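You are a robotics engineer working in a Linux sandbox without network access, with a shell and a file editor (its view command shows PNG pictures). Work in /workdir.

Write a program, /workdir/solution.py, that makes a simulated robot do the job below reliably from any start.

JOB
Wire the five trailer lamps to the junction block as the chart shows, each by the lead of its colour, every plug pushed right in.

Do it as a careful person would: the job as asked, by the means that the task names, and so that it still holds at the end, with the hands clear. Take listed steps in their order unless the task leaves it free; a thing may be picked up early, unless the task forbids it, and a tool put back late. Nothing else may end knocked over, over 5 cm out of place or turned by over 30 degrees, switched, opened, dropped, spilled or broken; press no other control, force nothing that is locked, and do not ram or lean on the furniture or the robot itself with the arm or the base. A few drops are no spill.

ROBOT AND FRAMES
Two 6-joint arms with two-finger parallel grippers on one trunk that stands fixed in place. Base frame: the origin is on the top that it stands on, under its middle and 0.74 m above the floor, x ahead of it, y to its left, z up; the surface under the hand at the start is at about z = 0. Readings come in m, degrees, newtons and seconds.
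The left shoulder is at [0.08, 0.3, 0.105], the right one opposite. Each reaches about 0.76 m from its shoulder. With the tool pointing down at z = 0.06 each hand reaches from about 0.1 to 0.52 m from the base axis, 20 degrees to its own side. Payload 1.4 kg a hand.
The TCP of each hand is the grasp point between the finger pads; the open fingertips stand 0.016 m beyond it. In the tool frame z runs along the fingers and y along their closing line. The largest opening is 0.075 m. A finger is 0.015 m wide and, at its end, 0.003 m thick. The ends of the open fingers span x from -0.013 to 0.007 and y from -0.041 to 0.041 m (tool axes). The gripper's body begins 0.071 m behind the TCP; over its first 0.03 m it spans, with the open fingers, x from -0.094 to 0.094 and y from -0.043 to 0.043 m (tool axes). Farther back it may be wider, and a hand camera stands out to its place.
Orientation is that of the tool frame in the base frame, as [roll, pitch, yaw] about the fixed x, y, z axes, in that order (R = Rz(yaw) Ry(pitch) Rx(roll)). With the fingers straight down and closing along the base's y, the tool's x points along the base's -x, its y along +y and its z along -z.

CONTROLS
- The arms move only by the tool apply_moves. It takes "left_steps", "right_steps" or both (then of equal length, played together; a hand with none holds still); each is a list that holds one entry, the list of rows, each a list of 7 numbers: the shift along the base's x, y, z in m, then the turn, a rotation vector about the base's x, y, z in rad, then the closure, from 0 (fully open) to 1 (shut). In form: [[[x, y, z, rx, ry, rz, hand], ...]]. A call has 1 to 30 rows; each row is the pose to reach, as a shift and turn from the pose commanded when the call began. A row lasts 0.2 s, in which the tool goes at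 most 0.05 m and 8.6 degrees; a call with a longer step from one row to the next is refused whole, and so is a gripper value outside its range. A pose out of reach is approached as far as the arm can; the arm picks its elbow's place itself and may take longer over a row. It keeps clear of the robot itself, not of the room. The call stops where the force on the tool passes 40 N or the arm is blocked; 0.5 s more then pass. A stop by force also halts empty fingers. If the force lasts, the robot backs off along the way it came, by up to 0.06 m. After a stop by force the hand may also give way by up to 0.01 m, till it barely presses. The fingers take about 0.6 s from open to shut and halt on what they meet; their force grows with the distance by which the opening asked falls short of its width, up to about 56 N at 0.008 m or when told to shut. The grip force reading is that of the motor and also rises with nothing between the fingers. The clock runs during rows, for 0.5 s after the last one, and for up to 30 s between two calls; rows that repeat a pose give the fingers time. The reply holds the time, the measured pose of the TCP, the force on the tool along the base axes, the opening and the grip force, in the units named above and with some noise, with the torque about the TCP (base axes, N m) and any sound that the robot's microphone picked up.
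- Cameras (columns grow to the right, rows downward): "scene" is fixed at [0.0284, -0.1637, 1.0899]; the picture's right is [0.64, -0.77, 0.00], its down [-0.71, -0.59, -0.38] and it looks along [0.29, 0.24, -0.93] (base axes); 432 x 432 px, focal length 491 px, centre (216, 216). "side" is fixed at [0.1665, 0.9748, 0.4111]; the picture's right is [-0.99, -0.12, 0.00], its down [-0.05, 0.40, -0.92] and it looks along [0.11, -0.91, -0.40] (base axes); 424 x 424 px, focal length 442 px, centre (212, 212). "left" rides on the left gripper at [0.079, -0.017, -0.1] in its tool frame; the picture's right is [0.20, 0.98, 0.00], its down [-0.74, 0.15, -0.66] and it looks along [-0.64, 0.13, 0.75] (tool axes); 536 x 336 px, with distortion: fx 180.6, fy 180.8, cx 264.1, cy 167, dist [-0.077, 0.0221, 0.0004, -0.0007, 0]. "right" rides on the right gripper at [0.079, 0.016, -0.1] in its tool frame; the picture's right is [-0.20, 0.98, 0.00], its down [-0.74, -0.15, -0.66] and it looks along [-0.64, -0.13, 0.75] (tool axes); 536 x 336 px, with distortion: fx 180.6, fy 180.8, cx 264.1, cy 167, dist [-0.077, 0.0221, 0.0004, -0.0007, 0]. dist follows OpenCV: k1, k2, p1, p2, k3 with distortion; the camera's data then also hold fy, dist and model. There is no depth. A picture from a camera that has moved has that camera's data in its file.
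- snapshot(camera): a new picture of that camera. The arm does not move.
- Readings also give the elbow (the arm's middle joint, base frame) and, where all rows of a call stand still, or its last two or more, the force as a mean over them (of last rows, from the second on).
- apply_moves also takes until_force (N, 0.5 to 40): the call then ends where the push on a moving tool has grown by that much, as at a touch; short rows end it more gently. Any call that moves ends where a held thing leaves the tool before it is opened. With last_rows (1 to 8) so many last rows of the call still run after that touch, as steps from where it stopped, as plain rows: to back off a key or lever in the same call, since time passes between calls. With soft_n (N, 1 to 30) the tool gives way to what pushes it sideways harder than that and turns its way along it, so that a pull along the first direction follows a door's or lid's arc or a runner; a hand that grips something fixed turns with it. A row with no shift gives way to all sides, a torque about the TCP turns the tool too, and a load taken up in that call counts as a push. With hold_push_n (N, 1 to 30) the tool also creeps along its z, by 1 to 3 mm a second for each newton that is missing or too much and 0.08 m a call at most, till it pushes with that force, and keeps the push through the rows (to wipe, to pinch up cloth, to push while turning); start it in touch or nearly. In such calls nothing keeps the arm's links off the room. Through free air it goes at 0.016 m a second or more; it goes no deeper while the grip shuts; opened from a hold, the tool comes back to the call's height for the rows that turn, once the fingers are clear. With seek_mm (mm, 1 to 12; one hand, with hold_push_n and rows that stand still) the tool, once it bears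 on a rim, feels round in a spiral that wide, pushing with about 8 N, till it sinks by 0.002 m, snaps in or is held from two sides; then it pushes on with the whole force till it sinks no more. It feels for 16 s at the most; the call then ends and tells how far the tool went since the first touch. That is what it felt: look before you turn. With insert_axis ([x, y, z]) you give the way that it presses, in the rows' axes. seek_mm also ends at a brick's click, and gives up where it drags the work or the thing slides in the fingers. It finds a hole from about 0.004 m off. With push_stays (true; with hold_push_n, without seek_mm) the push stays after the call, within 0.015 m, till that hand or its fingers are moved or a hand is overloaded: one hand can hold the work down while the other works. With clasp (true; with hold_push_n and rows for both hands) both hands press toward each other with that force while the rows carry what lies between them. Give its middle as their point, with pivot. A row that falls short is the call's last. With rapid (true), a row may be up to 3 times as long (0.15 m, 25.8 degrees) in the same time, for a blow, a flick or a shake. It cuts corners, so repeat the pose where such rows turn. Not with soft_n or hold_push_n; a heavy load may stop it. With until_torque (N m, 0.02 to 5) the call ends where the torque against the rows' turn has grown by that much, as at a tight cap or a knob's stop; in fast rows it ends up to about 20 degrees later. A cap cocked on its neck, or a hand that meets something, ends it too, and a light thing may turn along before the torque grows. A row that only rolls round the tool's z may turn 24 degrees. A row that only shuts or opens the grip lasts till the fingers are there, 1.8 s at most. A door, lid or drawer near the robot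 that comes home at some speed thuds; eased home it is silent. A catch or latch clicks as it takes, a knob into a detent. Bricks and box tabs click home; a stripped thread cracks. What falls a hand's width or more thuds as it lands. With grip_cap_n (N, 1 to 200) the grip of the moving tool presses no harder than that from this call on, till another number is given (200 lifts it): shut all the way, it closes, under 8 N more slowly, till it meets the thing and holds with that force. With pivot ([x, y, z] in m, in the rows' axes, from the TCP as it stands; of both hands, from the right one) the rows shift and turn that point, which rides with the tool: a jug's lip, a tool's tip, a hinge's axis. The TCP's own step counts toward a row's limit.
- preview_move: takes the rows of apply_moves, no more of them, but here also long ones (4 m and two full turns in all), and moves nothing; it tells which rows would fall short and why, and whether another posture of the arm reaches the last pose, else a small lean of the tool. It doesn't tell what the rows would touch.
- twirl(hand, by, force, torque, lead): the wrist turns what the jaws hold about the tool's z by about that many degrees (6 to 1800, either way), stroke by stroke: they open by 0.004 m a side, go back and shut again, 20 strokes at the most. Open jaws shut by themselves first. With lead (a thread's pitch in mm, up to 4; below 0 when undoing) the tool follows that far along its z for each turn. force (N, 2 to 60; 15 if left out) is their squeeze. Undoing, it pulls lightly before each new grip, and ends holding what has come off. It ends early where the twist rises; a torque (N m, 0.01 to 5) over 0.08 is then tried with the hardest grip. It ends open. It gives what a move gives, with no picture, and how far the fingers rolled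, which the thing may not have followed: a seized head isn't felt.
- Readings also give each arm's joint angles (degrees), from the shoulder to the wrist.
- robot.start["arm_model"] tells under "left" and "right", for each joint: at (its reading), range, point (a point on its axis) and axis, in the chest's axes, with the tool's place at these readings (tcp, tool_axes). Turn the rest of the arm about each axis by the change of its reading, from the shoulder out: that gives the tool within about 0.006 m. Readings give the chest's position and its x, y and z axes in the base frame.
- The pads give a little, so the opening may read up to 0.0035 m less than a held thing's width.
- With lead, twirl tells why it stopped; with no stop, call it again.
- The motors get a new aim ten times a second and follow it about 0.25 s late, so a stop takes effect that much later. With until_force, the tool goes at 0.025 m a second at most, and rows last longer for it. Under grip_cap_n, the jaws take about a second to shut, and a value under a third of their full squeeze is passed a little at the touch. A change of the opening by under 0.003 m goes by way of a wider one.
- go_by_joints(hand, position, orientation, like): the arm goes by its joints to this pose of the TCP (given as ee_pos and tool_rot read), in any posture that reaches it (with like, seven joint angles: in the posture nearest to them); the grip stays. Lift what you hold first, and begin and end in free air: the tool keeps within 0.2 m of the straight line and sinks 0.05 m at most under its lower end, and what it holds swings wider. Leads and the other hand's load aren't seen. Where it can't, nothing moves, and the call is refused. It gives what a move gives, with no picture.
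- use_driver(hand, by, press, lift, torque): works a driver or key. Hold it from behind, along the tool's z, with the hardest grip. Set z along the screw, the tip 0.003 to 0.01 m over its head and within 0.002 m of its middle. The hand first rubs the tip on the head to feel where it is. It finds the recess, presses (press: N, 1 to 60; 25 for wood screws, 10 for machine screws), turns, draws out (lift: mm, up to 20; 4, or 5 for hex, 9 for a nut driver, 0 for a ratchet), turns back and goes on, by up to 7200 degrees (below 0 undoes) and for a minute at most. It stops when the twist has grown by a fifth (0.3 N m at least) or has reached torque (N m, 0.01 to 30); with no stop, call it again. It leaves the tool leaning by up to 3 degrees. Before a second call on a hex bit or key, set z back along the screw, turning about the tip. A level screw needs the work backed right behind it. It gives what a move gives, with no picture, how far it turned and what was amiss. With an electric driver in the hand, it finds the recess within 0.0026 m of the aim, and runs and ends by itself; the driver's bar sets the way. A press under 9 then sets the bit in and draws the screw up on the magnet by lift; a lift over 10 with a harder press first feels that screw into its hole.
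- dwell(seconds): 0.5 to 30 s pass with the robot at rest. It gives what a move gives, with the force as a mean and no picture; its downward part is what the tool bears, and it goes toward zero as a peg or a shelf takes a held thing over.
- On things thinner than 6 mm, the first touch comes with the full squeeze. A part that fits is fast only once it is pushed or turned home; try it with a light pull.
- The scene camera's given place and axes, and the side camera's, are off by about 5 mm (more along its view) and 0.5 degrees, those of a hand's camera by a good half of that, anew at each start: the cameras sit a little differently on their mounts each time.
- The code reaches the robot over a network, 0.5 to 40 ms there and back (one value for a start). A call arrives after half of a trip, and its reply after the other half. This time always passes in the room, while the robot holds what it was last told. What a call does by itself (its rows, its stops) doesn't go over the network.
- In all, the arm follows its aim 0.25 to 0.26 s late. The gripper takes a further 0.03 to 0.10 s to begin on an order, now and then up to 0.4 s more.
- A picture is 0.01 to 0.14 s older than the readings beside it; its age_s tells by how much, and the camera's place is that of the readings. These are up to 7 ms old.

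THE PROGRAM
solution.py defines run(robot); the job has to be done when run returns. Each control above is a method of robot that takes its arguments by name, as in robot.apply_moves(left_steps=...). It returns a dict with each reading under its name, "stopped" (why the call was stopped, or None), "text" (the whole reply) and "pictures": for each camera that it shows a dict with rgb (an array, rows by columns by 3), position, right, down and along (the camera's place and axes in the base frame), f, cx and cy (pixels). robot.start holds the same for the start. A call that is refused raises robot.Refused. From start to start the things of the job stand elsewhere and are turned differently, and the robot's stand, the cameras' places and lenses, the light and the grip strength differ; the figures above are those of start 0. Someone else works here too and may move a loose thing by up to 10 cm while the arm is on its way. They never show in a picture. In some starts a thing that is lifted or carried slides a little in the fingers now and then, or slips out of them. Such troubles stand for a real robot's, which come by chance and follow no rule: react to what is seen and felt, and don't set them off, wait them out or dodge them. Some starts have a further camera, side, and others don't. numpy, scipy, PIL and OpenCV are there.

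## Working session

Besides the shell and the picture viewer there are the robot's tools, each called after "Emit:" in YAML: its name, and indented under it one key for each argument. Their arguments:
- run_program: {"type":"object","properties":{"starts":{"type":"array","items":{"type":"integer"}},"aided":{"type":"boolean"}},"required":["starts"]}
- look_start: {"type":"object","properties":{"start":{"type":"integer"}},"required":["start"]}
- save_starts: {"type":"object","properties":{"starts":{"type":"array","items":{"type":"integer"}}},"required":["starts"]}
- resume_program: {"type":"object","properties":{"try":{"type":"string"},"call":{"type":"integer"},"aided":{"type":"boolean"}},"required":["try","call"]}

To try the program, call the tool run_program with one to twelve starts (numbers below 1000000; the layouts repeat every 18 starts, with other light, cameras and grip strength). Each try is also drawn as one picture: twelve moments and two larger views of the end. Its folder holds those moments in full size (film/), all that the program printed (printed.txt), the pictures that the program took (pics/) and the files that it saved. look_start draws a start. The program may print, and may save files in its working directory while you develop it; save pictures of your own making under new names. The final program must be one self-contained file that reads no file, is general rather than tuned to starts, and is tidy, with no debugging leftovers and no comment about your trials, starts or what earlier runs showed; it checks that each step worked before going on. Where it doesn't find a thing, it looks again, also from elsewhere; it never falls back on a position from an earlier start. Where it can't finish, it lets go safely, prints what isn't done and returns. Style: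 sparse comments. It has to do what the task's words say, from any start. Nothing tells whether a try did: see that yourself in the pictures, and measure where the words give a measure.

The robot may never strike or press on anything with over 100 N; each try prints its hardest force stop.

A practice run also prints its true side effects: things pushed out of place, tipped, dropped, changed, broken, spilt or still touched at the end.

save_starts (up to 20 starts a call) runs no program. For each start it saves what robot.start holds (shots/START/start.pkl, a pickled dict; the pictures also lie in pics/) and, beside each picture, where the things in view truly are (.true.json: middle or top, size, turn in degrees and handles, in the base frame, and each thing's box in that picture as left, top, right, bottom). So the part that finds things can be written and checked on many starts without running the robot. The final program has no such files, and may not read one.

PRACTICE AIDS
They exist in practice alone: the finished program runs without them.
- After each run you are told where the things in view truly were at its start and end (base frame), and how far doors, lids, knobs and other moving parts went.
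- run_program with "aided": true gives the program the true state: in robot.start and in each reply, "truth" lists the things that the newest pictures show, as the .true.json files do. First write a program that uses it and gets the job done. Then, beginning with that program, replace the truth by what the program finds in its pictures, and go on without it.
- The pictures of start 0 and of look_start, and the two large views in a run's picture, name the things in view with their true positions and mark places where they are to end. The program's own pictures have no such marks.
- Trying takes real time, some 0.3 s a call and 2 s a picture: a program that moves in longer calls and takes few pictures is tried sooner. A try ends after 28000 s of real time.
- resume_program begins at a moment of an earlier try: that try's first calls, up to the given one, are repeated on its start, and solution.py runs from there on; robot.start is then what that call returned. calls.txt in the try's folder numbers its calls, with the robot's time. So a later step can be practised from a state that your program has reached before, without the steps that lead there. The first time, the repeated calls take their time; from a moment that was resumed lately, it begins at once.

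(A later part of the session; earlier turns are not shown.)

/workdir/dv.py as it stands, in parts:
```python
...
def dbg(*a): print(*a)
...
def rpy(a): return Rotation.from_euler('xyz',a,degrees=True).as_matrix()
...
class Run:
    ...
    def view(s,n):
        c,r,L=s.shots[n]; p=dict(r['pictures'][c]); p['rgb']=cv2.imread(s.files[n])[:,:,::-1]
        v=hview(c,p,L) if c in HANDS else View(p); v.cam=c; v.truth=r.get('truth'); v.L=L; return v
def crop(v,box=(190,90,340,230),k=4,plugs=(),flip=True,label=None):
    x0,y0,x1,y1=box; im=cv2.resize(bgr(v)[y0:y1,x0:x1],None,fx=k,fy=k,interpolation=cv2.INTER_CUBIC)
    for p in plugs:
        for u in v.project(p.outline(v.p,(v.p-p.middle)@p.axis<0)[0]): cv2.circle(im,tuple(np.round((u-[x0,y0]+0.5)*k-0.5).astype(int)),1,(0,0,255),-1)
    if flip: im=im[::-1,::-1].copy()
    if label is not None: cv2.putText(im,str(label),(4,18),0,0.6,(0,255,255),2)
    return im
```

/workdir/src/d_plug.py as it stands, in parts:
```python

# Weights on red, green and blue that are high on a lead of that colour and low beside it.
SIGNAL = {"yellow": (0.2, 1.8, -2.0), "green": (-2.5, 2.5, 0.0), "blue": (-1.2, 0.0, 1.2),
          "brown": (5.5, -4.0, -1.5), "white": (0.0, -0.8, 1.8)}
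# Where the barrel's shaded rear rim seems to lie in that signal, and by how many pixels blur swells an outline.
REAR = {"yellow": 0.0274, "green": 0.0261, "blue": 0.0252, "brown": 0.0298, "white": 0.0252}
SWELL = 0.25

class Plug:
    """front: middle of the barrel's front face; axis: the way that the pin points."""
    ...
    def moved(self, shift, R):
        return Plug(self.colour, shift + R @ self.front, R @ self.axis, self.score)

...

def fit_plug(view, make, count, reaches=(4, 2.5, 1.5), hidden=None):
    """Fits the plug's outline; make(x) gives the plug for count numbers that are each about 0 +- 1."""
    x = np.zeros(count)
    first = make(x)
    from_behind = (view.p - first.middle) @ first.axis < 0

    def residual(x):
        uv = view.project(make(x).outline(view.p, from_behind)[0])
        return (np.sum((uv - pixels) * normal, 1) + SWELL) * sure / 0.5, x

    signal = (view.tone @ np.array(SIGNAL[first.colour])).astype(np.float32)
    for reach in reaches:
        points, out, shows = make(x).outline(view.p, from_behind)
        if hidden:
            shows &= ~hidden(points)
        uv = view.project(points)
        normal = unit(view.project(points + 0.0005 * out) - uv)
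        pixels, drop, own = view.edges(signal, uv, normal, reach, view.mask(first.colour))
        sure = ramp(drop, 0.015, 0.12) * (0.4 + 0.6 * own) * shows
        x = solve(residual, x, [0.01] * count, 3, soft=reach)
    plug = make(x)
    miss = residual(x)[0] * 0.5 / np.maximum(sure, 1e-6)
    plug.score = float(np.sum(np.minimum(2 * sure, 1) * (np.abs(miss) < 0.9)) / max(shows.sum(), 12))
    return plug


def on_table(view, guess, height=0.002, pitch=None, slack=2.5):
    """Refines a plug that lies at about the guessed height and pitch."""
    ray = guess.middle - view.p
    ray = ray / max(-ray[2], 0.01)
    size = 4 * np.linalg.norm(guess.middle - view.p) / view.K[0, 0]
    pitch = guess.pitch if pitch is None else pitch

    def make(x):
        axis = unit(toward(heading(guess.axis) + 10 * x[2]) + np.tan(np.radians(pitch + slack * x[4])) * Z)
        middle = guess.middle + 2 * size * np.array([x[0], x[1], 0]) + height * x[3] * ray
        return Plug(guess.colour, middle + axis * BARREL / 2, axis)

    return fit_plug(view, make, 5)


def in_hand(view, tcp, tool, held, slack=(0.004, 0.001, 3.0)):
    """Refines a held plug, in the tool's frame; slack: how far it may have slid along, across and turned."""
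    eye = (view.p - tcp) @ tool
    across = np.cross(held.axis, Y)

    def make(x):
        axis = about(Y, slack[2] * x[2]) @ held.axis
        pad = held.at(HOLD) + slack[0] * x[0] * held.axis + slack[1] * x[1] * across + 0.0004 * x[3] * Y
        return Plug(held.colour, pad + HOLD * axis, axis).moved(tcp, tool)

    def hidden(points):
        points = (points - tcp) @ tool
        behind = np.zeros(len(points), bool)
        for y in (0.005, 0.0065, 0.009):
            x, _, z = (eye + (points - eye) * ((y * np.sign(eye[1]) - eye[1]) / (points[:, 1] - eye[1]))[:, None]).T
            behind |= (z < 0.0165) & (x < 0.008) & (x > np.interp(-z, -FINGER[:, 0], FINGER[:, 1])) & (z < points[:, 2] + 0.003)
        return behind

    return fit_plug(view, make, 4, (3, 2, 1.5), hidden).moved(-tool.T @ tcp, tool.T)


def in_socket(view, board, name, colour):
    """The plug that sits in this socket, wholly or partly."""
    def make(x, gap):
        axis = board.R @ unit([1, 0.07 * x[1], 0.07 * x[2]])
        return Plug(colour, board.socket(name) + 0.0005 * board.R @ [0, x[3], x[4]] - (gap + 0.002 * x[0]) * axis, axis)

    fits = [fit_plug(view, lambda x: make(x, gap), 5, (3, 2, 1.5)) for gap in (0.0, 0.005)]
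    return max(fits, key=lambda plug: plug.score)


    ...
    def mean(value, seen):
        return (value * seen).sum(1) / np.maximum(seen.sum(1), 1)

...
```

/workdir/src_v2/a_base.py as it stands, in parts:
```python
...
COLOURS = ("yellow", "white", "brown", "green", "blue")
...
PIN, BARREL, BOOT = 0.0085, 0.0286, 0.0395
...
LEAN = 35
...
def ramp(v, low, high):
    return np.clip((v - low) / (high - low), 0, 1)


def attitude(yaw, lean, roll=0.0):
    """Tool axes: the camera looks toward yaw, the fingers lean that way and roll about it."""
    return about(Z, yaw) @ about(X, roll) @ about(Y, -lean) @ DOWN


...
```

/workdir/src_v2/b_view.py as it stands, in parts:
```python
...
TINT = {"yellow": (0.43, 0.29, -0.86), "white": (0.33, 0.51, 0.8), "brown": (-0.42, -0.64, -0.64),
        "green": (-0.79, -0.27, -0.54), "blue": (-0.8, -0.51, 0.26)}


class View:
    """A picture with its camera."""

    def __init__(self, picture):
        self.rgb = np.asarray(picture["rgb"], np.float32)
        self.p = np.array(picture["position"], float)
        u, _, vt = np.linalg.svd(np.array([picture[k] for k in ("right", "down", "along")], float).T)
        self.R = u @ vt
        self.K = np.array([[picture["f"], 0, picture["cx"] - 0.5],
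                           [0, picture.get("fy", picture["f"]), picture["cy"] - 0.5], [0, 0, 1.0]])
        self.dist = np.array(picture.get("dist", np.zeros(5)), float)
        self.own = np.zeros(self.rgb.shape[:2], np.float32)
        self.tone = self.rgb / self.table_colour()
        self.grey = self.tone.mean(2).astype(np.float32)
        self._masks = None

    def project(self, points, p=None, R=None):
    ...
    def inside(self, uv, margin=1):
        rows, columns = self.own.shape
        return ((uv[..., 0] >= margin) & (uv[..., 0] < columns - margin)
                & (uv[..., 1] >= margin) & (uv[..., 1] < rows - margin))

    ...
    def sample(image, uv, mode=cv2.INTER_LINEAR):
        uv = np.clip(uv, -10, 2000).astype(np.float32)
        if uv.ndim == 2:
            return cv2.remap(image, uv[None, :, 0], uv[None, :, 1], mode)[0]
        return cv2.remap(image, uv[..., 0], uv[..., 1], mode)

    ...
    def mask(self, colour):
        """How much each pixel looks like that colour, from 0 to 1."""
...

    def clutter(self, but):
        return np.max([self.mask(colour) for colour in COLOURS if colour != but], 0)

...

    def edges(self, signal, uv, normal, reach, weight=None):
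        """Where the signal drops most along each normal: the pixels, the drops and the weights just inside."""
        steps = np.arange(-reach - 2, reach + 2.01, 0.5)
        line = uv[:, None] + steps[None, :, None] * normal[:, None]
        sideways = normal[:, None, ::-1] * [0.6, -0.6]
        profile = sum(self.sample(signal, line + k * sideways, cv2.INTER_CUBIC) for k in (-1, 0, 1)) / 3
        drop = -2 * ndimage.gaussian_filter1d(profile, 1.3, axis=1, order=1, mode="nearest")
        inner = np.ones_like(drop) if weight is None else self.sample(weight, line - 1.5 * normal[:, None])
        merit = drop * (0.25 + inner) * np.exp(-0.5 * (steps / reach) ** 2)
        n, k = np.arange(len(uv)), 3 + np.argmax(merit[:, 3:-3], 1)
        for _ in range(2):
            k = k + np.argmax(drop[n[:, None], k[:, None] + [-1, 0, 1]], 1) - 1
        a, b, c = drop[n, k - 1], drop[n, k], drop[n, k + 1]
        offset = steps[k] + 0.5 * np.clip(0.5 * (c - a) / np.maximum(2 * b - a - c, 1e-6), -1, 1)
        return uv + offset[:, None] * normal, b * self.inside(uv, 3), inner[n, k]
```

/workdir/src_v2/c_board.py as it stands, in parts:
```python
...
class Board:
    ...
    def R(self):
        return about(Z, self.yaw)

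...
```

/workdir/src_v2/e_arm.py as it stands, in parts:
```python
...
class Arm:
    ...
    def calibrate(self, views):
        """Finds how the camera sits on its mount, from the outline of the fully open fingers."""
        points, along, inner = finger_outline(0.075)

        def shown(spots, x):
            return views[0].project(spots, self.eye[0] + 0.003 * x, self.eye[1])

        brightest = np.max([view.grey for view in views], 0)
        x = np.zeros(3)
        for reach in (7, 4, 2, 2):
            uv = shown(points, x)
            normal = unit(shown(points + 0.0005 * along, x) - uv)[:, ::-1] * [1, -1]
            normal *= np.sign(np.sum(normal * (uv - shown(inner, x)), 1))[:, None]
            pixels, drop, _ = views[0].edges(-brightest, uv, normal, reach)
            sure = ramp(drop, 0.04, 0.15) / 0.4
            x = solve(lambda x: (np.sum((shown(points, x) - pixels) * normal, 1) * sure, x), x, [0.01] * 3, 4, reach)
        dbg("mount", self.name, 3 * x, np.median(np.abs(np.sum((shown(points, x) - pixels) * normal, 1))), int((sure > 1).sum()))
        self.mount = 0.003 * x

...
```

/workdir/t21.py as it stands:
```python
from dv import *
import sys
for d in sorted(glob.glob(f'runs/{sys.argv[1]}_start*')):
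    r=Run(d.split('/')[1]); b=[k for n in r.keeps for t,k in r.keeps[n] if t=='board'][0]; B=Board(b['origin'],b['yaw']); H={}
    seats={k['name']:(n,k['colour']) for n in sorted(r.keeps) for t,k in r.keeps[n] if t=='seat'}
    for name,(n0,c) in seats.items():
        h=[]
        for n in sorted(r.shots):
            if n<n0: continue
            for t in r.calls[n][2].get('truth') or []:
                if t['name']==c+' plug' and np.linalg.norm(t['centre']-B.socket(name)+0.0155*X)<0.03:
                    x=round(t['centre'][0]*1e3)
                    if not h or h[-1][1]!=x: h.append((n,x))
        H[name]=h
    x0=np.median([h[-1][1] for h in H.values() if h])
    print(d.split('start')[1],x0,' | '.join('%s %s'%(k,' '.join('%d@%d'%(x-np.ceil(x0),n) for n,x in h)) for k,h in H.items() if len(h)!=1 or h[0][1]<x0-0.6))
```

View /workdir/v/a.png

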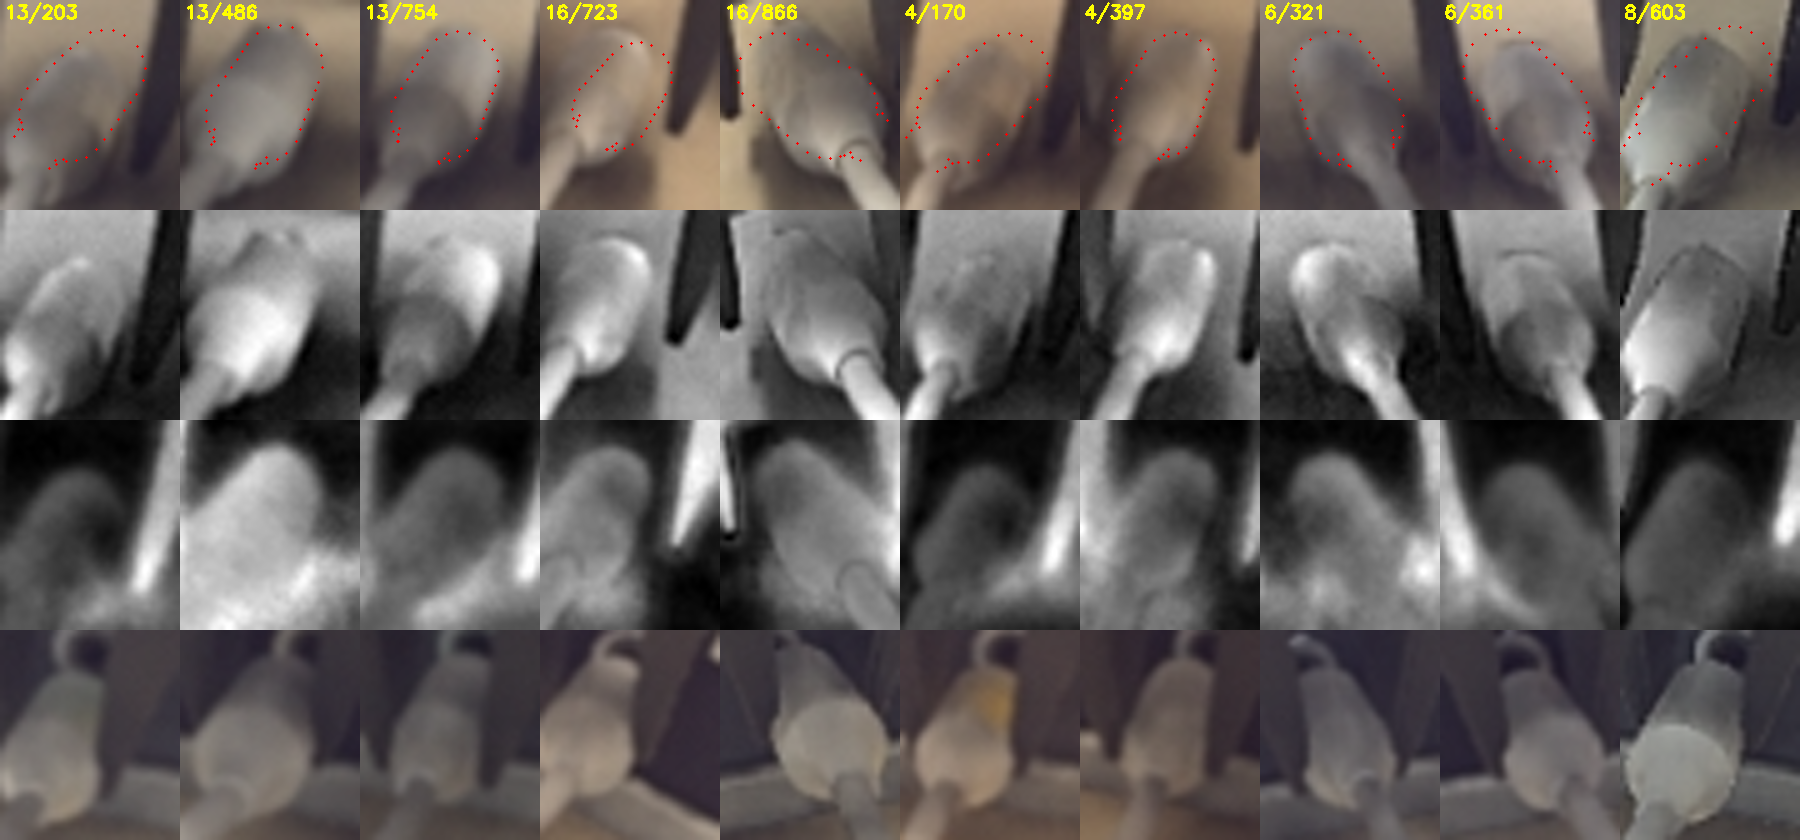

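```bash
cd /workdir; python3 - <<'E'
s=open('src/b_view.py').read()
s=s.replace('''    def edges(self, signal, uv, normal, reach, weight=None):
        """Where the signal drops most along''','''    def edges(self, signals, uv, normal, reach, weight=None):
        """Where the signals drop most along''')
s=s.replace('''        profile = sum(self.sample(signal, line + k * sideways, cv2.INTER_CUBIC) for k in (-1, 0, 1)) / 3
        drop = -2 * ndimage.gaussian_filter1d(profile, 1.3, axis=1, order=1, mode="nearest")
''','''        profiles = [sum(self.sample(signal, line + k * sideways, cv2.INTER_CUBIC) for k in (-1, 0, 1)) / 3 for signal in signals]
        drop = np.maximum(-2 * ndimage.gaussian_filter1d(profiles, 1.3, axis=2, order=1, mode="nearest"), 0).sum(0)
''')
s=s.replace('''    def clutter(self, but):''','''    def signals(self, colour):
        """Pictures that are high on a plug of that colour and low beside it; white needs its hue as well."""
        signals = [self.tone @ np.array(SIGNAL[colour])]
        if colour == "white":
            tone = cv2.GaussianBlur(self.tone, (0, 0), 0.5)
            signals.append(HUE * (tone[..., 2] - tone[..., :2].mean(2)) / (tone.mean(2) + 0.05))
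        return [signal.astype(np.float32) for signal in signals]

    def clutter(self, but):''')
s=s.replace('''        "green": (-0.79, -0.27, -0.54), "blue": (-0.8, -0.51, 0.26)}
''','''        "green": (-0.79, -0.27, -0.54), "blue": (-0.8, -0.51, 0.26)}
# Weights on red, green and blue that are high on a plug of that colour and low beside it.
SIGNAL = {"yellow": (0.2, 1.8, -2.0), "green": (-2.5, 2.5, 0.0), "blue": (-1.2, 0.0, 1.2),
          "brown": (5.5, -4.0, -1.5), "white": (0.0, -0.8, 1.8)}
HUE = 2.0
''')
open('src/b_view.py','w').write(s)
s=open('src/e_arm.py').read()
s=s.replace("edges(-brightest,","edges([-brightest],")
open('src/e_arm.py','w').write(s)
s=open('src/d_plug.py').read()
s=s[:s.index("# Weights on red")]+s[s.index("# Where the barrel's shaded"):]
s=s.replace("    signal = (view.tone @ np.array(SIGNAL[first.colour])).astype(np.float32)\n","    signals = view.signals(first.colour)\n").replace("view.edges(signal,","view.edges(signals,")
s=s.replace("SWELL = 0.25",'SWELL = {"yellow": 0.45, "green": 0.55, "blue": 0.5, "brown": -0.2, "white": 0.3}').replace("+ SWELL)","+ SWELL[first.colour])")
s=s.replace("seems to lie in that signal, and","seems to lie, and")
open('src/d_plug.py','w').write(s)
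E
cat > t27.py <<'E'
from dv import *
import dv,pickle,re
A=attitude(0,LEAN); R={}; rows=[]
def toolview(r,m):
    v=r.view(m); mount=np.array([float(x) for x in re.findall(r'-?\d+\.\d*',[l for l in open(r.dir+'/dbg.txt') if 'mount '+v.cam in l][0])][:3])/1e3
    s=r.calls[0][2]; v0=s['pictures'][v.cam]; R0=rpy(s[v.cam+'_tool_rot']); u,_,vt=np.linalg.svd(np.array([v0[k] for k in('right','down','along')]).T)
    eye=(np.array(v0['position'])-s[v.cam+'_ee_pos'])@R0, R0.T@(u@vt)
    Rt=v.R@eye[1].T; pt=v.p-Rt@eye[0]; v.p=v.p+Rt@mount
    return v,pt,Rt
mad=lambda x:1.48*np.median(np.abs(x-np.median(x,0)),0)
if __name__=='__main__':
  for d,m,f,a,tilt,nref,n,name,colour,tf,ta,hf,ha in pickle.load(open('v/held.pkl','rb')):
    if abs(tilt)>3 or colour!='white': continue
    r=R.setdefault(d,None) or Run(d); R[d]=r
    v,pt,Rt=toolview(r,m)
    row=[name.isdigit()]
    for hue,sig in((1,(0,-.8,1.8)),(2,(0,-.8,1.8)),(2,(0.2,.3,.5)),(3,(0.3,.5,.7))):
        dv.HUE=hue; SIGNAL['white']=sig
        fit=on_table(v,Plug(colour,f,a),0.003,pitch=0); p=fit.moved(-Rt.T@pt,Rt.T); e=A@(tf-p.front)*1e3; row+=[e[0],e[2]+0.33*e[0],fit.score*10]
    rows.append(row)
  D=np.array(rows,float); np.set_printoptions(precision=1); print(D); print(np.median(D,0)); print(mad(D))
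E
python3 t27.py
```

```text
[[  1.   11.6  -1.7   4.2  11.5  -0.8   4.6  11.6  -1.5   4.3  12.7  -0.4   5.8]
 [  0.   -4.8  -0.3   5.   -2.9  -0.1   6.1  -0.5  -0.3   5.8  -2.   -0.2   7.3]
 [  1.    6.5   1.5   5.5   6.4   1.5   7.    8.9   1.5   6.2   9.3   1.5   7.7]
 [  0.  -18.3  -1.4   4.3 -10.3  -1.    5.1 -11.1  -1.    4.2 -15.8  -1.3   5.2]
 [  1.    5.2   0.2   4.4   6.1  -0.1   4.2   6.1   0.1   4.4   6.4  -0.1   4.6]
 [  1.    5.7  -1.9   2.2   9.2  -1.7   3.2   4.1  -2.8   2.8   7.7  -2.2   3.6]
 [  0.    7.5   0.8   6.3   8.3   0.9   7.1   8.6   0.9   6.2   7.7   0.8   7.5]
 [  1.    8.   -0.7   4.2   7.8  -0.7   5.6   7.6  -0.7   4.9   8.1  -0.6   6.7]
 [  0.    2.6  -0.7   4.    7.   -0.4   7.    7.3  -0.6   5.4   9.   -0.3   7.8]
 [  1.  -14.7  -2.9   4.  -12.7  -3.3   3.8 -12.4  -3.    3.7 -15.   -3.3   3.4]
 [  1.   16.6   2.8   6.3  16.4   2.9   6.4  15.9   2.8   6.2  13.8   2.6   6.2]
 [  1.    8.6   0.1   5.3   8.7   0.1   6.3   8.6   0.1   5.6   8.8   0.1   7.2]
 [  0.    8.6   0.9   5.7   8.6   0.8   7.    9.    0.9   6.2   9.    0.8   7.9]]
[ 1.   6.5 -0.3  4.4  7.8 -0.1  6.1  7.6 -0.3  5.4  8.1 -0.2  6.7]
[0.  3.1 1.6 0.8 2.1 1.3 1.4 2.2 1.8 1.2 1.8 1.5 1.5]
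```

```bash
cd /workdir; cat > t25.py <<'E'
from t27 import *
ims=[]; dv.HUE=3; SIGNAL['white']=(0.3,.5,.7)
for d,m,f,a,tilt,nref,n,name,colour,tf,ta,hf,ha in pickle.load(open('v/held.pkl','rb')):
    if colour!='white' or len(ims)>=10: continue
    r=Run(d); v,pt,Rt=toolview(r,m); g=Plug(colour,f,a)
    f=on_table(v,g,0.003,pitch=0)
    u=v.project(f.middle).astype(int); box=(u[0]-18,u[1]-22,u[0]+18,u[1]+20)
    col=[crop(v,box,5,[g],label='%s/%d'%(d[9:],m)),crop(v,box,5,[f])]
    ms=[k for k in r.keeps if m-16<k<m and any(t=='plug' for t,_ in r.keeps[k])][:2]
    for k in ms:
        kk=[x for t,x in r.keeps[k] if t=='plug'][0]; w=r.view(k); q=Plug(colour,kk['front'],kk['axis']); u=w.project(q.middle).astype(int); box=(u[0]-18,u[1]-22,u[0]+18,u[1]+20)
        col.append(crop(w,box,5,[on_table(w,q,0.01,pitch=0)]))
    ims.append(np.vstack(col))
cv2.imwrite('v/a.png',np.hstack(ims))
E
python3 t25.py
```

```text
(no output)
```

View /workdir/v/a.png

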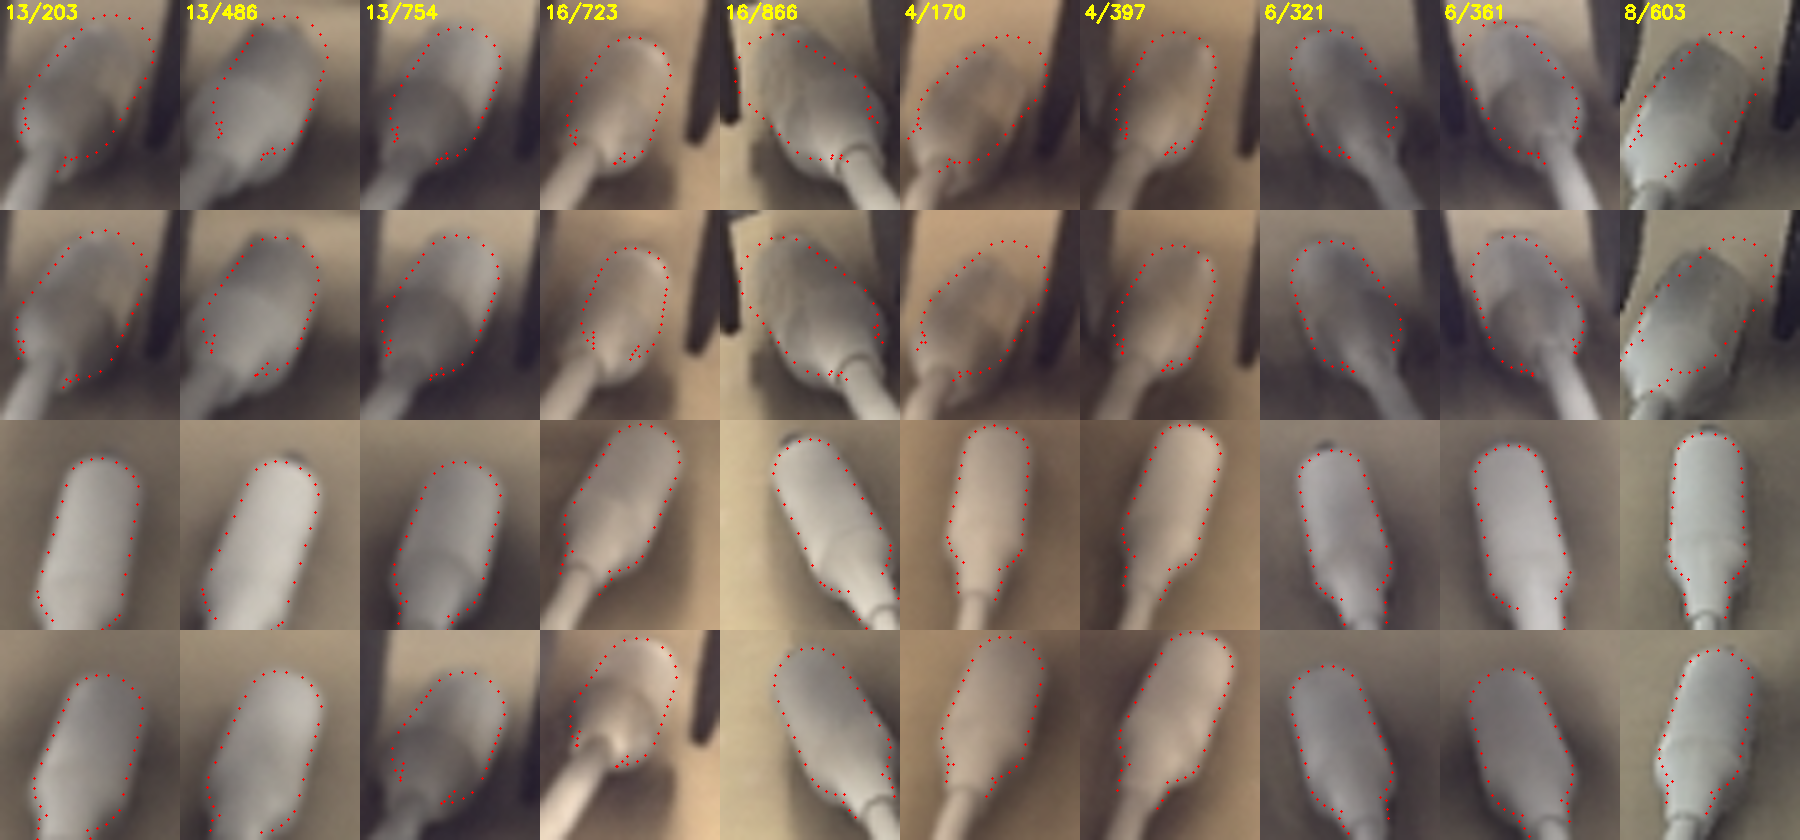

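```bash
cd /workdir; python3 - <<'E'
s=open('src/b_view.py').read()
old=s[s.index("    def signals(self, colour):"):s.index("    def clutter(self, but):")]
new='''    def signals(self, colour):
        """Pictures that are high on a plug of that colour and low beside it; white needs its hue as well."""
        if colour not in self._signals:
            signals = [self.tone @ np.array(SIGNAL[colour])]
            if colour == "white":
                tone = cv2.GaussianBlur(self.tone, (0, 0), 0.5)
                signals.append(HUE * (tone[..., 2] - tone[..., :2].mean(2)) / (tone.mean(2) + 0.05))
            self._signals[colour] = [signal.astype(np.float32) for signal in signals]
        return self._signals[colour]

'''
s=s.replace(old,new).replace("        self._masks = None\n","        self._masks, self._signals = None, {}\n")
old=s[s.index("    def edges(self"):]
new='''    def drops(self, signals, uv, normal, reach):
        """How steeply the signals fall at steps along each normal: the steps, their pixels and the falls."""
        steps = np.arange(-reach - 2, reach + 2.01, 0.5)
        line = uv[:, None] + steps[None, :, None] * normal[:, None]
        sideways = normal[:, None, ::-1] * [0.6, -0.6]
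        profiles = [sum(self.sample(signal, line + k * sideways, cv2.INTER_CUBIC) for k in (-1, 0, 1)) / 3 for signal in signals]
        return steps, line, np.maximum(-2 * ndimage.gaussian_filter1d(profiles, 1.3, axis=2, order=1, mode="nearest"), 0).sum(0)

    def align(self, signals, uv, normal, reach):
        """The shift that lays this whole outline on falls of the signals."""
        steps, _, drop = self.drops(signals, uv, normal, reach)
        shifts = np.array([shift for shift in itertools.product(steps, steps) if np.hypot(*shift) <= reach])
        at = np.round((shifts @ normal.T - steps[0]) / 0.5).astype(int)
        merit = np.sqrt(np.minimum(drop, 0.2) + 0.01)[np.arange(len(uv)), at].mean(1)
        return shifts[np.argmax(merit * (1 - 0.1 * np.sum(shifts ** 2, 1) / reach ** 2))]

    def edges(self, signals, uv, normal, reach, weight=None):
        """Where the signals fall most along each normal: the pixels, the falls and the weights just inside."""
        steps, line, drop = self.drops(signals, uv, normal, reach)
'''+old[old.index("        inner = np.ones_like"):]
s=s.replace(old,new)
s=s.replace('"white": (0.0, -0.8, 1.8)}','"white": (0.3, 0.4, 0.7)}').replace("HUE = 2.0","HUE = 2.5")
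open('src/b_view.py','w').write(s)
s=open('src/d_plug.py').read()
s=s.replace("def fit_plug(view, make, count, reaches=(4, 2.5, 1.5), hidden=None):","def fit_plug(view, make, count, search, hidden=None):")
s=s.replace('''    for reach in reaches:
        points, out''','''    for stage, reach in enumerate((search, 2.5, 1.5, 1.5)):
        points, out''')
s=s.replace('''        pixels, drop, own = view.edges(signals, uv, normal, reach, view.mask(first.colour))
        sure = ramp(drop, 0.015, 0.12) * (0.4 + 0.6 * own) * shows
''','''        if stage:
            pixels, drop, own = view.edges(signals, uv, normal, reach, view.mask(first.colour))
            sure = ramp(drop, 0.015, 0.12) * (0.4 + 0.6 * own) * shows
        else:
            pixels, sure = uv + view.align(signals, uv[shows], normal[shows], reach), 0.5 * shows
''')
s=s.replace("return fit_plug(view, make, 5)","return fit_plug(view, make, 5, search)").replace("pitch=None, slack=2.5):","search=3, pitch=None, slack=2.5):")
s=s.replace("fit_plug(view, make, 4, (3, 2, 1.5), hidden)","fit_plug(view, make, 4, 3, hidden)").replace("make(x, gap), 5, (3, 2, 1.5))","make(x, gap), 5, 2)")
open('src/d_plug.py','w').write(s)
E
cat > t28.py <<'E'
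from t27 import *
import sys
for d,m,f,a,tilt,nref,n,name,colour,tf,ta,hf,ha in pickle.load(open('v/held.pkl','rb')):
    if abs(tilt)>3: continue
    r=R.setdefault(d,None) or Run(d); R[d]=r
    ms=[k for k in sorted(r.keeps) if m-22<k<m and any(t=='plug' for t,_ in r.keeps[k])]
    hov=[k for k in ms if 'refind' in ''.join(l for l in open(r.dir+'/dbg.txt') if l.startswith('[%d]'%k))][-1]
    kk=[x for t,x in r.keeps[hov] if t=='plug'][0]; w=toolview(r,hov)[0]
    g=on_table(w,Plug(colour,kk['front'],kk['axis']),0.01,pitch=0)
    free=on_table(w,g,0.01,pitch=0,slack=12)
    v,pt,Rt=toolview(r,m); row=[name.isdigit(),COLOURS.index(colour),free.pitch]
    for h in (0.005,0.002):
        fit=on_table(v,g,h,7,pitch=0); p=fit.moved(-Rt.T@pt,Rt.T); e=A@(tf-p.front)*1e3; row+=[e[0],e[2]+0.33*e[0]]
    rows.append(row+[fit.score*10,(fit.middle-g.middle)[2]*1e3,int(d[9:]),m])
D=np.array(rows,float); np.set_printoptions(precision=1)
for nm,m in[('block',D[:,0]==1),('lamp',D[:,0]==0)]+[(c,D[:,1]==i) for i,c in enumerate(COLOURS)]: print(nm,m.sum(),np.median(D[m,2:-2],0),mad(D[m,2:-2]))
print(D[D[:,1]==1])
E
python3 t28.py
```

```text
block 29 [ 0.7  1.1  0.3  1.1  0.3  7.5 -0.1] [2.3 2.7 1.1 4.  1.  1.5 1.4]
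lamp 28 [-0.6  3.4  0.2  3.5  0.3  8.1  0.2] [2.  1.8 0.8 3.3 0.7 1.4 2. ]
yellow 10 [ 0.5  1.4 -0.1  0.1 -0.1  9.2  1.8] [2.6 2.1 0.6 1.9 0.6 0.9 0.8]
white 13 [-0.   9.   0.3  9.3  0.3  7.1 -1.5] [2.5 2.5 0.7 1.6 0.7 0.5 1.4]
brown 12 [-1.5  2.2  0.1  1.9  0.1  7.7  0.3] [2.2 2.9 1.1 3.1 1.1 1.  0.8]
green 10 [0.4 2.5 0.7 1.  0.6 8.9 0.8] [2.4 3.6 0.5 3.8 0.4 0.6 0.9]
blue 12 [ 1.   2.1  0.3  2.8  0.3  7.8 -0.7] [2.1 1.3 1.  1.4 0.9 1.1 0.7]
[[  1.    1.    1.9  11.5   0.3  10.2   0.3   7.1   1.4  13.  203. ]
 [  0.    1.   -0.    8.2   0.2   9.3   0.2   8.1  -2.9  13.  486. ]
 [  1.    1.   -3.8  10.5   1.5  12.6   1.6   7.   -2.2  13.  754. ]
 [  0.    1.   -0.4   4.6   0.    9.2   0.3   7.2  -2.4  16.  723. ]
 [  1.    1.   -0.8   6.5   0.    5.7   0.    4.6   0.7  16.  866. ]
 [  1.    1.   -2.4  11.9   2.2  13.1   2.2   7.4  -1.5   4.  170. ]
 [  0.    1.    4.5   5.9   0.5   9.3   0.7   7.   -2.6   4.  397. ]
 [  1.    1.    3.3   9.   -0.7  10.4  -0.6   6.4  -1.    6.  321. ]
 [  0.    1.   -1.6   9.1  -0.4   5.   -0.4   7.4   3.    6.  361. ]
 [  1.    1.    1.1 -13.6   1.7  -8.6   1.5   5.2  -2.1   8.  603. ]
 [  1.    1.    1.7   7.3   1.9   9.1   2.    7.9  -2.1   8.  691. ]
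 [  1.    1.    1.4   9.4   0.1   9.8   0.1   6.7  -0.4   9.  174. ]
 [  0.    1.   -6.   10.    0.8  11.3   0.8   7.4  -1.4   9.  212. ]]
```

```bash
cd /workdir; sed -i 's/^SWELL = .*/SWELL = {"yellow": 0.45, "green": 0.6, "blue": 0.55, "brown": -0.1, "white": 1.0}/; s/^REAR = .*/REAR = {"yellow": 0.0283, "green": 0.027, "blue": 0.0261, "brown": 0.0294, "white": 0.0276}/' src/d_plug.py; python3 t28.py
```

```text
block 29 [-0.6 -2.1  0.2 -2.2  0.4  7.5  0.6] [3.1 3.3 1.2 3.3 1.  1.3 1.2]
lamp 28 [-1.7  0.9  0.   0.3  0.1  7.8  0. ] [2.3 3.1 0.8 3.5 0.8 1.6 1.5]
yellow 10 [-0.7  0.5 -0.1 -0.6 -0.2  9.2  2. ] [3.1 1.6 0.6 1.5 0.6 1.1 0.6]
white 13 [-3.6 -6.7  0.2 -7.3  0.4  6.7  0.8] [2.7 4.7 0.9 4.7 1.  0.4 1.3]
brown 12 [-1.1  0.6  0.2  0.6  0.2  7.7  0.2] [2.6 2.4 1.1 2.4 1.1 0.7 1. ]
green 10 [-0.9 -0.7  0.6 -1.1  0.5  8.9  0.8] [1.6 5.1 0.4 4.  0.3 0.4 1.3]
blue 12 [-0.7 -0.3  0.2  0.7  0.2  7.7 -0.4] [2.  1.8 1.  1.  0.9 1.1 0.5]
[[  1.    1.   -3.3  -4.9   0.3  -3.6   0.4   6.5   1.7  13.  203. ]
 [  0.    1.   -5.5 -16.7   0.   -8.7   0.2   6.8  -1.8  13.  486. ]
 [  1.    1.   -4.4  -2.2   1.5  -1.9   1.5   7.3  -0.1  13.  754. ]
 [  0.    1.   -3.6 -11.8  -0.4 -10.   -0.3   6.8  -1.   16.  723. ]
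 [  1.    1.   -5.   -8.8   0.2 -16.8   0.5   4.7   1.4  16.  866. ]
 [  1.    1.   -5.   -1.9   2.1  -3.1   2.1   7.5   0.9   4.  170. ]
 [  0.    1.    2.6  -9.9   0.  -10.5  -0.2   6.7  -0.9   4.  397. ]
 [  1.    1.   -1.2  -4.5  -0.6  -6.5  -0.6   6.5   0.9   6.  321. ]
 [  0.    1.   -5.1 -15.9  -0.3 -14.6  -0.3   5.6  -0.3   6.  361. ]
 [  1.    1.    2.6 -49.3   9.6 -42.    8.5   6.6  -5.7   8.  603. ]
 [  1.    1.   -0.6  -6.7   1.6  -7.3   1.6   8.    0.8   8.  691. ]
 [  1.    1.    0.   -4.7  -0.1  -6.9  -0.2   6.7   1.3   9.  174. ]
 [  0.    1.   -6.6  -3.9   0.9  -6.7   0.8   7.    1.2   9.  212. ]]
```

```bash
cd /workdir; sed -i 's/"white": 1.0}/"white": 0.7}/; s/"white": 0.0276}/"white": 0.026}/' src/d_plug.py; cat > t29.py <<'E'
from t27 import *
import sys
def err(p,tf,ta):
    e=A@(tf+PIN*ta-p.at(-PIN))*1e3; return [e[0],e[2]+0.31*e[0],np.degrees(np.arcsin((A@ta)[2])-np.arcsin((A@p.axis)[2]))]
for d,m,f,a,tilt,nref,n,name,colour,tf,ta,hf,ha in pickle.load(open('v/held.pkl','rb')):
    r=R.setdefault(d,None) or Run(d); R[d]=r
    ms=[k for k in sorted(r.keeps) if m-22<k<m and any(t=='plug' for t,_ in r.keeps[k])]
    hov=[k for k in ms if 'refind' in ''.join(l for l in open(r.dir+'/dbg.txt') if l.startswith('[%d]'%k))][-1]
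    kk=[x for t,x in r.keeps[hov] if t=='plug'][0]; w=toolview(r,hov)[0]
    free=on_table(w,Plug(colour,kk['front'],kk['axis']),0.01,pitch=0,slack=12)
    pitch=free.pitch if abs(free.pitch)>6 else 0
    g=on_table(w,free,0.01,pitch=pitch)
    v,pt,Rt=toolview(r,m); row=[name.isdigit(),COLOURS.index(colour),tilt,free.pitch]
    fit=max((on_table(v,g,0.002,s,pitch=pitch) for s in(6,13)),key=lambda p:p.score); held=fit.moved(-Rt.T@pt,Rt.T); level=Rt.T@np.cross(Z,fit.axis)
    held=Plug(colour, held.front - level * held.front[1] / level[1], held.axis - level * held.axis[1] / level[1])
    row+=err(held,tf,ta)
    for k in (nref,n):
        v,pt,Rt=toolview(r,k); h=in_hand(v,pt,Rt,held,(0.003,0.002,5.0)); row+=err(h,tf,ta)+[h.score*10]
    rows.append(row+[int(d[9:]),m])
D=np.array(rows,float); np.set_printoptions(precision=1); fl=np.abs(D[:,2])<4
for nm,m in[('block',D[:,0]==1),('lamp',D[:,0]==0)]+[(c,D[:,1]==i) for i,c in enumerate(COLOURS)]: m=m&fl; print('%-6s'%nm,m.sum(),np.median(D[m,3:-2],0),D[m,3:-2].std(0))
print(D[~fl]); print(D[fl&(np.abs(D[:,[5,8,12]]).max(1)>2)])
E
python3 t29.py
```

```text
block  29 [-0.7 -0.8  0.3  0.2  0.3 -0.1  0.2  5.4  0.9 -0.1 -0.7  7.2] [2.4 6.4 1.2 1.4 6.7 1.3 2.5 1.2 5.  0.9 1.1 0.9]
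lamp   28 [-1.   0.8  0.3  1.3  1.9 -0.1  1.2  6.4  3.  -0.2  0.6  7. ] [2.2 2.9 0.9 1.8 1.5 1.  2.2 1.4 1.5 0.5 1.3 1.1]
yellow 10 [-0.7 -0.6 -0.1  0.1  0.6 -0.7 -0.7  7.3  0.9 -0.2  0.5  8.3] [2.7 2.1 0.7 0.9 1.7 1.3 2.1 1.2 1.5 0.4 0.7 0.7]
white  13 [-1.   0.9  0.5  0.9  1.5  0.9  2.1  4.8  2.9 -0.2 -0.8  6.9] [2.8 9.5 1.4 1.7 9.9 1.1 1.6 1.2 7.5 1.2 1.2 1.1]
brown  12 [-1.   0.5  0.3  1.   1.  -0.6 -1.1  6.6  2.5 -0.6 -0.4  6.4] [2.2 3.2 0.9 1.  1.8 0.7 1.  0.9 1.7 0.7 0.9 0.6]
green  10 [-0.7 -1.   0.8  1.9  0.1 -0.1  1.8  5.9  0.9 -0.1  1.1  7.4] [1.8 2.6 0.8 2.3 1.5 0.9 2.7 0.7 1.3 0.6 1.7 0.6]
blue   12 [-0.9  0.4  0.3  0.3  1.7  0.4  1.   4.9  2.4 -0.1 -0.3  6.9] [1.5 2.9 0.9 1.8 1.4 0.7 2.1 1.1 1.4 0.4 1.5 0.9]
[[  0.    4.   14.   14.5   1.2   2.1   4.8   1.5   2.9   5.3   5.    1.7   1.5   4.    6.5  16.  177. ]
 [  0.    4.   19.   19.8  -1.1   1.2   0.8   0.7  -0.2   0.2   4.7   0.4   1.3   3.6   6.3  16.  248. ]
 [  1.    2.  -14.  -14.2  10.9  -1.7  -0.7   7.7  -2.4  -0.8   7.3   6.8  -2.4  -1.3   8.1  16.  462. ]
 [  0.    4.   18.   18.6  -1.1  -0.7  -3.7   1.3   1.4   3.1   7.2   1.9  -0.2  -1.    7.1  16.  599. ]
 [  0.    4.   19.   18.   -1.7   3.1   4.9   1.5   3.7   5.4   4.9   1.7   2.6   3.4   5.7  16.  669. ]
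 [  1.    0.  -11.  -10.5   1.1  -0.5   1.5   3.   -1.   -0.4   8.6   4.2  -0.1   0.9   9.1  16.  784. ]
 [  0.    0.   -9.   -7.8   2.7  -1.3   0.8   3.   -1.9   0.2   5.9   3.4  -1.    1.3   8.3   4.  278. ]
 [  1.    3.   -5.   -5.5  -5.5  -1.5  -0.9  -1.3  -0.7   0.1   7.    1.1  -0.5   0.3   7.2   6.  445. ]
 [  0.    4.   18.   12.6   3.3   3.6   8.5   5.    3.1   8.1   3.7   0.   -0.1   3.5   5.5   8.  255. ]
 [  0.    4.   16.   14.3   2.5   2.3   4.4   2.5   2.2   6.    5.2   1.4   0.2   0.6   7.9   8.  387. ]]
[[  1.    1.    0.   -5.2  -3.1  -0.1   0.9  -3.3  -2.6   0.2   4.8   2.3  -0.6  -0.5   7.4  16.  866. ]
 [  1.    1.    0.   -2.2   5.    2.3   0.5   3.6   1.6   2.8   5.2   3.5   0.3  -1.4   7.2   4.  170. ]
 [  1.    1.    0.    0.1 -32.3   4.6   0.4 -34.8   1.4   5.8   2.8 -25.3   3.8  -1.9   4.8   8.  603. ]
 [  1.    1.    0.    1.7   0.4   2.2   3.1  -0.7   0.3   2.1   4.4  -0.4  -0.2   0.2   5.4   8.  691. ]
 [  0.    1.    0.   -6.1   6.6   2.2   4.6   4.3   1.1   2.9   5.4   3.8   0.1   0.6   6.5   9.  212. ]
 [  1.    0.    0.   -5.2  -2.3  -1.1  -1.3  -1.3  -4.5  -6.3   4.7   0.7  -0.3   1.1   7.9   9.  293. ]]
```

```bash
cd /workdir
python3 t21.py 007; for s in 16 6 13; do echo == $s; grep -E "GRASP|HOME|DROPPED|REVIEW.*inf|RESEAT" runs/007_start$s/dbg.txt | sed -E 's/ flip.*-> / > /; s/ entry.*//; s/behind //; s/ true.*//; s/array//g; s/\.[0-9]+ / /g' | cut -c1-70 | tr '\n' ';' ; echo; done
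```

```text
13 416.0 left tail 0@51 -1@554 -2@556 -1@803 | right tail -1@128
16 365.5 3 -2@503
4 366.0 right side -1@153 | left side 0@231 -1@246 | left tail -1@302 | right tail -1@380
6 416.0 left tail -1@69 -3@430 -2@558 | left side -1@148 | 1 0@247 -2@430 0@586 | right tail -1@297 | plate -2@375
8 315.0 1 1@355 0@441 | 4 1@479 -1@925
9 416.0 left side -1@158 | left tail -1@277 | right tail -1@368
== 16
[24] GRASP blue right 0 [246 109 6.5] 93 > 5;[55] HOME 5 blue 0.001;[60] GRASP brown left 0 [279 321 6.5] 95 > left side;[86] HOME left side brown 0.001;[91] GRASP blue right 0 [ 338 -494 6.5] -77 > right side;[165] GRASP blue right 0 [ 296. -491 6.5] -68 > right side;[230] GRASP blue right 0 [ 329 -408 6.5] -28 > right side;[306] GRASP green right 0 [ 220 -496 6.5] -91 > right tail;[341] HOME right tail green 0.001;[346] GRASP green left 0 [344. 66 6.5] 92 > (([200. , -40. , 6.5]), 10;[372] GRASP green right 0 [198 -20 6.5] 133 > 4;[407] HOME 4 green 0.001;[412] GRASP yellow right 0 [ 255 -424 6.5] -84 > 1;[419] GRASP brown right 0 [ 326 -271.  6.5] -98 > (([200. , 40. , 6.5];[445] GRASP brown right 0 [204 23 6.5] 101 > 3;[503] HOME 3 brown 0.002;[508] GRASP blue right 0 [ 332 -513 6.5] -17 > right side;[517] GRASP yellow left 0 [268 155 6.5] 84 > (([280. , 260. , 6.5]), 5;[543] GRASP yellow left 0 [294 263 6.5] 69 > left tail;[581] HOME left tail yellow 0.002;[586] GRASP blue right 0 [ 315 -484 6.5] -40 > right side;[650] GRASP blue right 0 [ 288 -505 6.5] -38 > right side;[693] HOME right side blue -0.000;[698] GRASP yellow left 0 [ 194. -214 6.5] -101 > 1;[705] GRASP white left 0 [ 127 -245 6.5] -91 > plate;[737] HOME plate white 0.001;[742] GRASP yellow right 0 [ 193 -213 6.5] -101 > (([ 160. , -100. , 6;[767] GRASP yellow left 0 [ 181 -150 6.5] -71 > 1;[818] HOME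 1 yellow 0.001;[823] GRASP white right 0 [179 194 2.3] 117 > (([ 160. , -100. , 2.3]);[849] GRASP white right 0 [ 61 116 6.5] 102 > 2;[882] HOME 2 white 0.001;[897] REVIEW left side inf;[901] GRASP brown left 0 [224 264 2.3] 74 > (([240. , 60. , 2.3]), 71.;[928] GRASP brown left 0 [227 157 6.5] 174 > (([160. , 200. , 6.5]), 8;[955] GRASP brown right 0 [172 206 6.5] 152 > left side;[966] GRASP brown right 0 [172 207 6.5] 152 > left side;[1011] GRASP brown left 0 [211 183 2.3] 124 > (([160. , 0. , 2.3]), 87;[1037] GRASP brown left 0 [152. 79 6.5] -9 > left side;[1066] HOME left side brown 0.001;
== 6
[24] GRASP yellow right 0 [ 393 -331 6.5] -95 > 1;[33] GRASP yellow left 0 [406 262 6.5] 84 > left tail;[69] HOME left tail yellow 0.003;[74] GRASP brown right 0 [373 174 6.5] 101 > left side;[148] HOME left side brown 0.001;[153] GRASP brown right 0 [ 404 -347 6.5] -83 > 3;[177] HOME 3 brown 0.002;[182] GRASP blue right 0 [ 289 -324 6.5] -87 > right side;[215] HOME right side blue 0.002;[220] GRASP yellow left 0 [ 368 -182 6.5] -61 > 1;[247] HOME 1 yellow 0.002;[252] GRASP blue right 0 [261 202 6.5] 84 > 5;[259] GRASP green right 0 [ 215 -455 6.5] -91 > right tail;[297] HOME right tail green 0.001;[302] GRASP green right 0 [222 63 6.5] 102 > 4;[309] GRASP white right 0 [165. 223 6.5] 92 > 2;[345] HOME 2 white 0.001;[350] GRASP white right 0 [ 171 -377.  6.5] -89 > plate;[375] HOME plate white 0.000;[380] GRASP blue left 0 [260 203 6.5] 82 > (([180. , 100. , 6.5]), 80.;[406] GRASP green right 0 [222 63 6.5] 103 > (([ 220. , -260. , 6.5]),;[433] GRASP green left 0 [ 227 -247 6.5] -107 > 4;[459] HOME 4 green 0.001;[498] GRASP blue right 0 [165 152 6.5] 99 > 5;[528] HOME 5 blue 0.001;[547] RESEAT left tail 0.005;[574] RESEAT 1 0.003;
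== 13
[24] GRASP yellow left 0 [326 442 6.5] 97 > left tail;[51] HOME left tail yellow 0.003;[56] GRASP blue left 0 [298 342 6.5] 76 > 5;[91] HOME 5 blue 0.001;[96] GRASP green right 0 [ 304 -419 6.5] -99 > right tail;[128] HOME right tail green 0.001;[133] GRASP green right 0 [366 -78 2.3] 73 > (([ 220. , -320. , 2.3]),;[159] GRASP green right 0 [353 -73 6.5] 50 > 4;[186] HOME 4 green 0.001;[191] GRASP white left 0 [171 441 6.5] 92 > 2;[227] HOME 2 white 0.002;[232] GRASP white left 0 [ 257. -154 6.5] -61 > plate;[241] GRASP brown left 0 [373 250 6.5] 96 > (([280. , 420. , 6.5]), 80;[267] GRASP brown left 0 [ 387 -160 6.5] -85 > 3;[299] HOME 3 brown 0.000;[304] GRASP brown left 0 [271. 444 6.5] 95 > left side;[332] HOME left side brown 0.002;[337] GRASP yellow right 0 [405 -73 6.5] -74 > (([220. , 0. , 6.5]), -;[363] GRASP blue left 0 [ 168 -254 6.5] -93 > right side;[419] HOME right side blue 0.001;[424] GRASP white right 0 [ 260 -156 6.5] -64 > (([320. , -80. , 6.5]);[433] GRASP yellow right 0 [298 265 6.5] 104 > 1;[442] GRASP white left 0 [300 140 2.3] -13 > (([160. , 400. , 2.3]), -;[469] GRASP white left 0 [233. 349 6.5] -44 > plate;[503] HOME plate white -0.000;[508] GRASP yellow left 0 [300 279 6.5] 95 > (([240. , 340. , 6.5]), 8;[515] GRASP yellow left 0 [362 382 2.3] 54 > (([240. , 460. , 2.3]), -;[534] GRASP yellow left 0 [345. 348 2.3] 74 > (([200. , 440. , 2.3]), ;[552] GRASP yellow left 0 [393 389 6.5] 3 > 1;[593] GRASP yellow left 0 [235. -53 6.5] -113 > 1;[622] HOME 1 yellow 0.001;[637] REVIEW 2 inf;[641] GRASP white left 0 [392. 146 2.3] 90 > (([ 300. , -120. , 2.3]),;[650] GRASP white left 0 [273 20 6.5] -133 > 2;[659] GRASP white right 0 [263 29 6.5] -27 > 2;[666] GRASP white left 0 [283 41 6.5] -142 > 2;[709] GRASP white right 0 [313. 69 2.3] -128 > (([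 200. , -300. , 2.3];[735] GRASP white left 0 [ 222. -206.  6.5] -133 > 2;[773] HOME 2 white 0.002;[792] RESEAT left tail 0.005;
```

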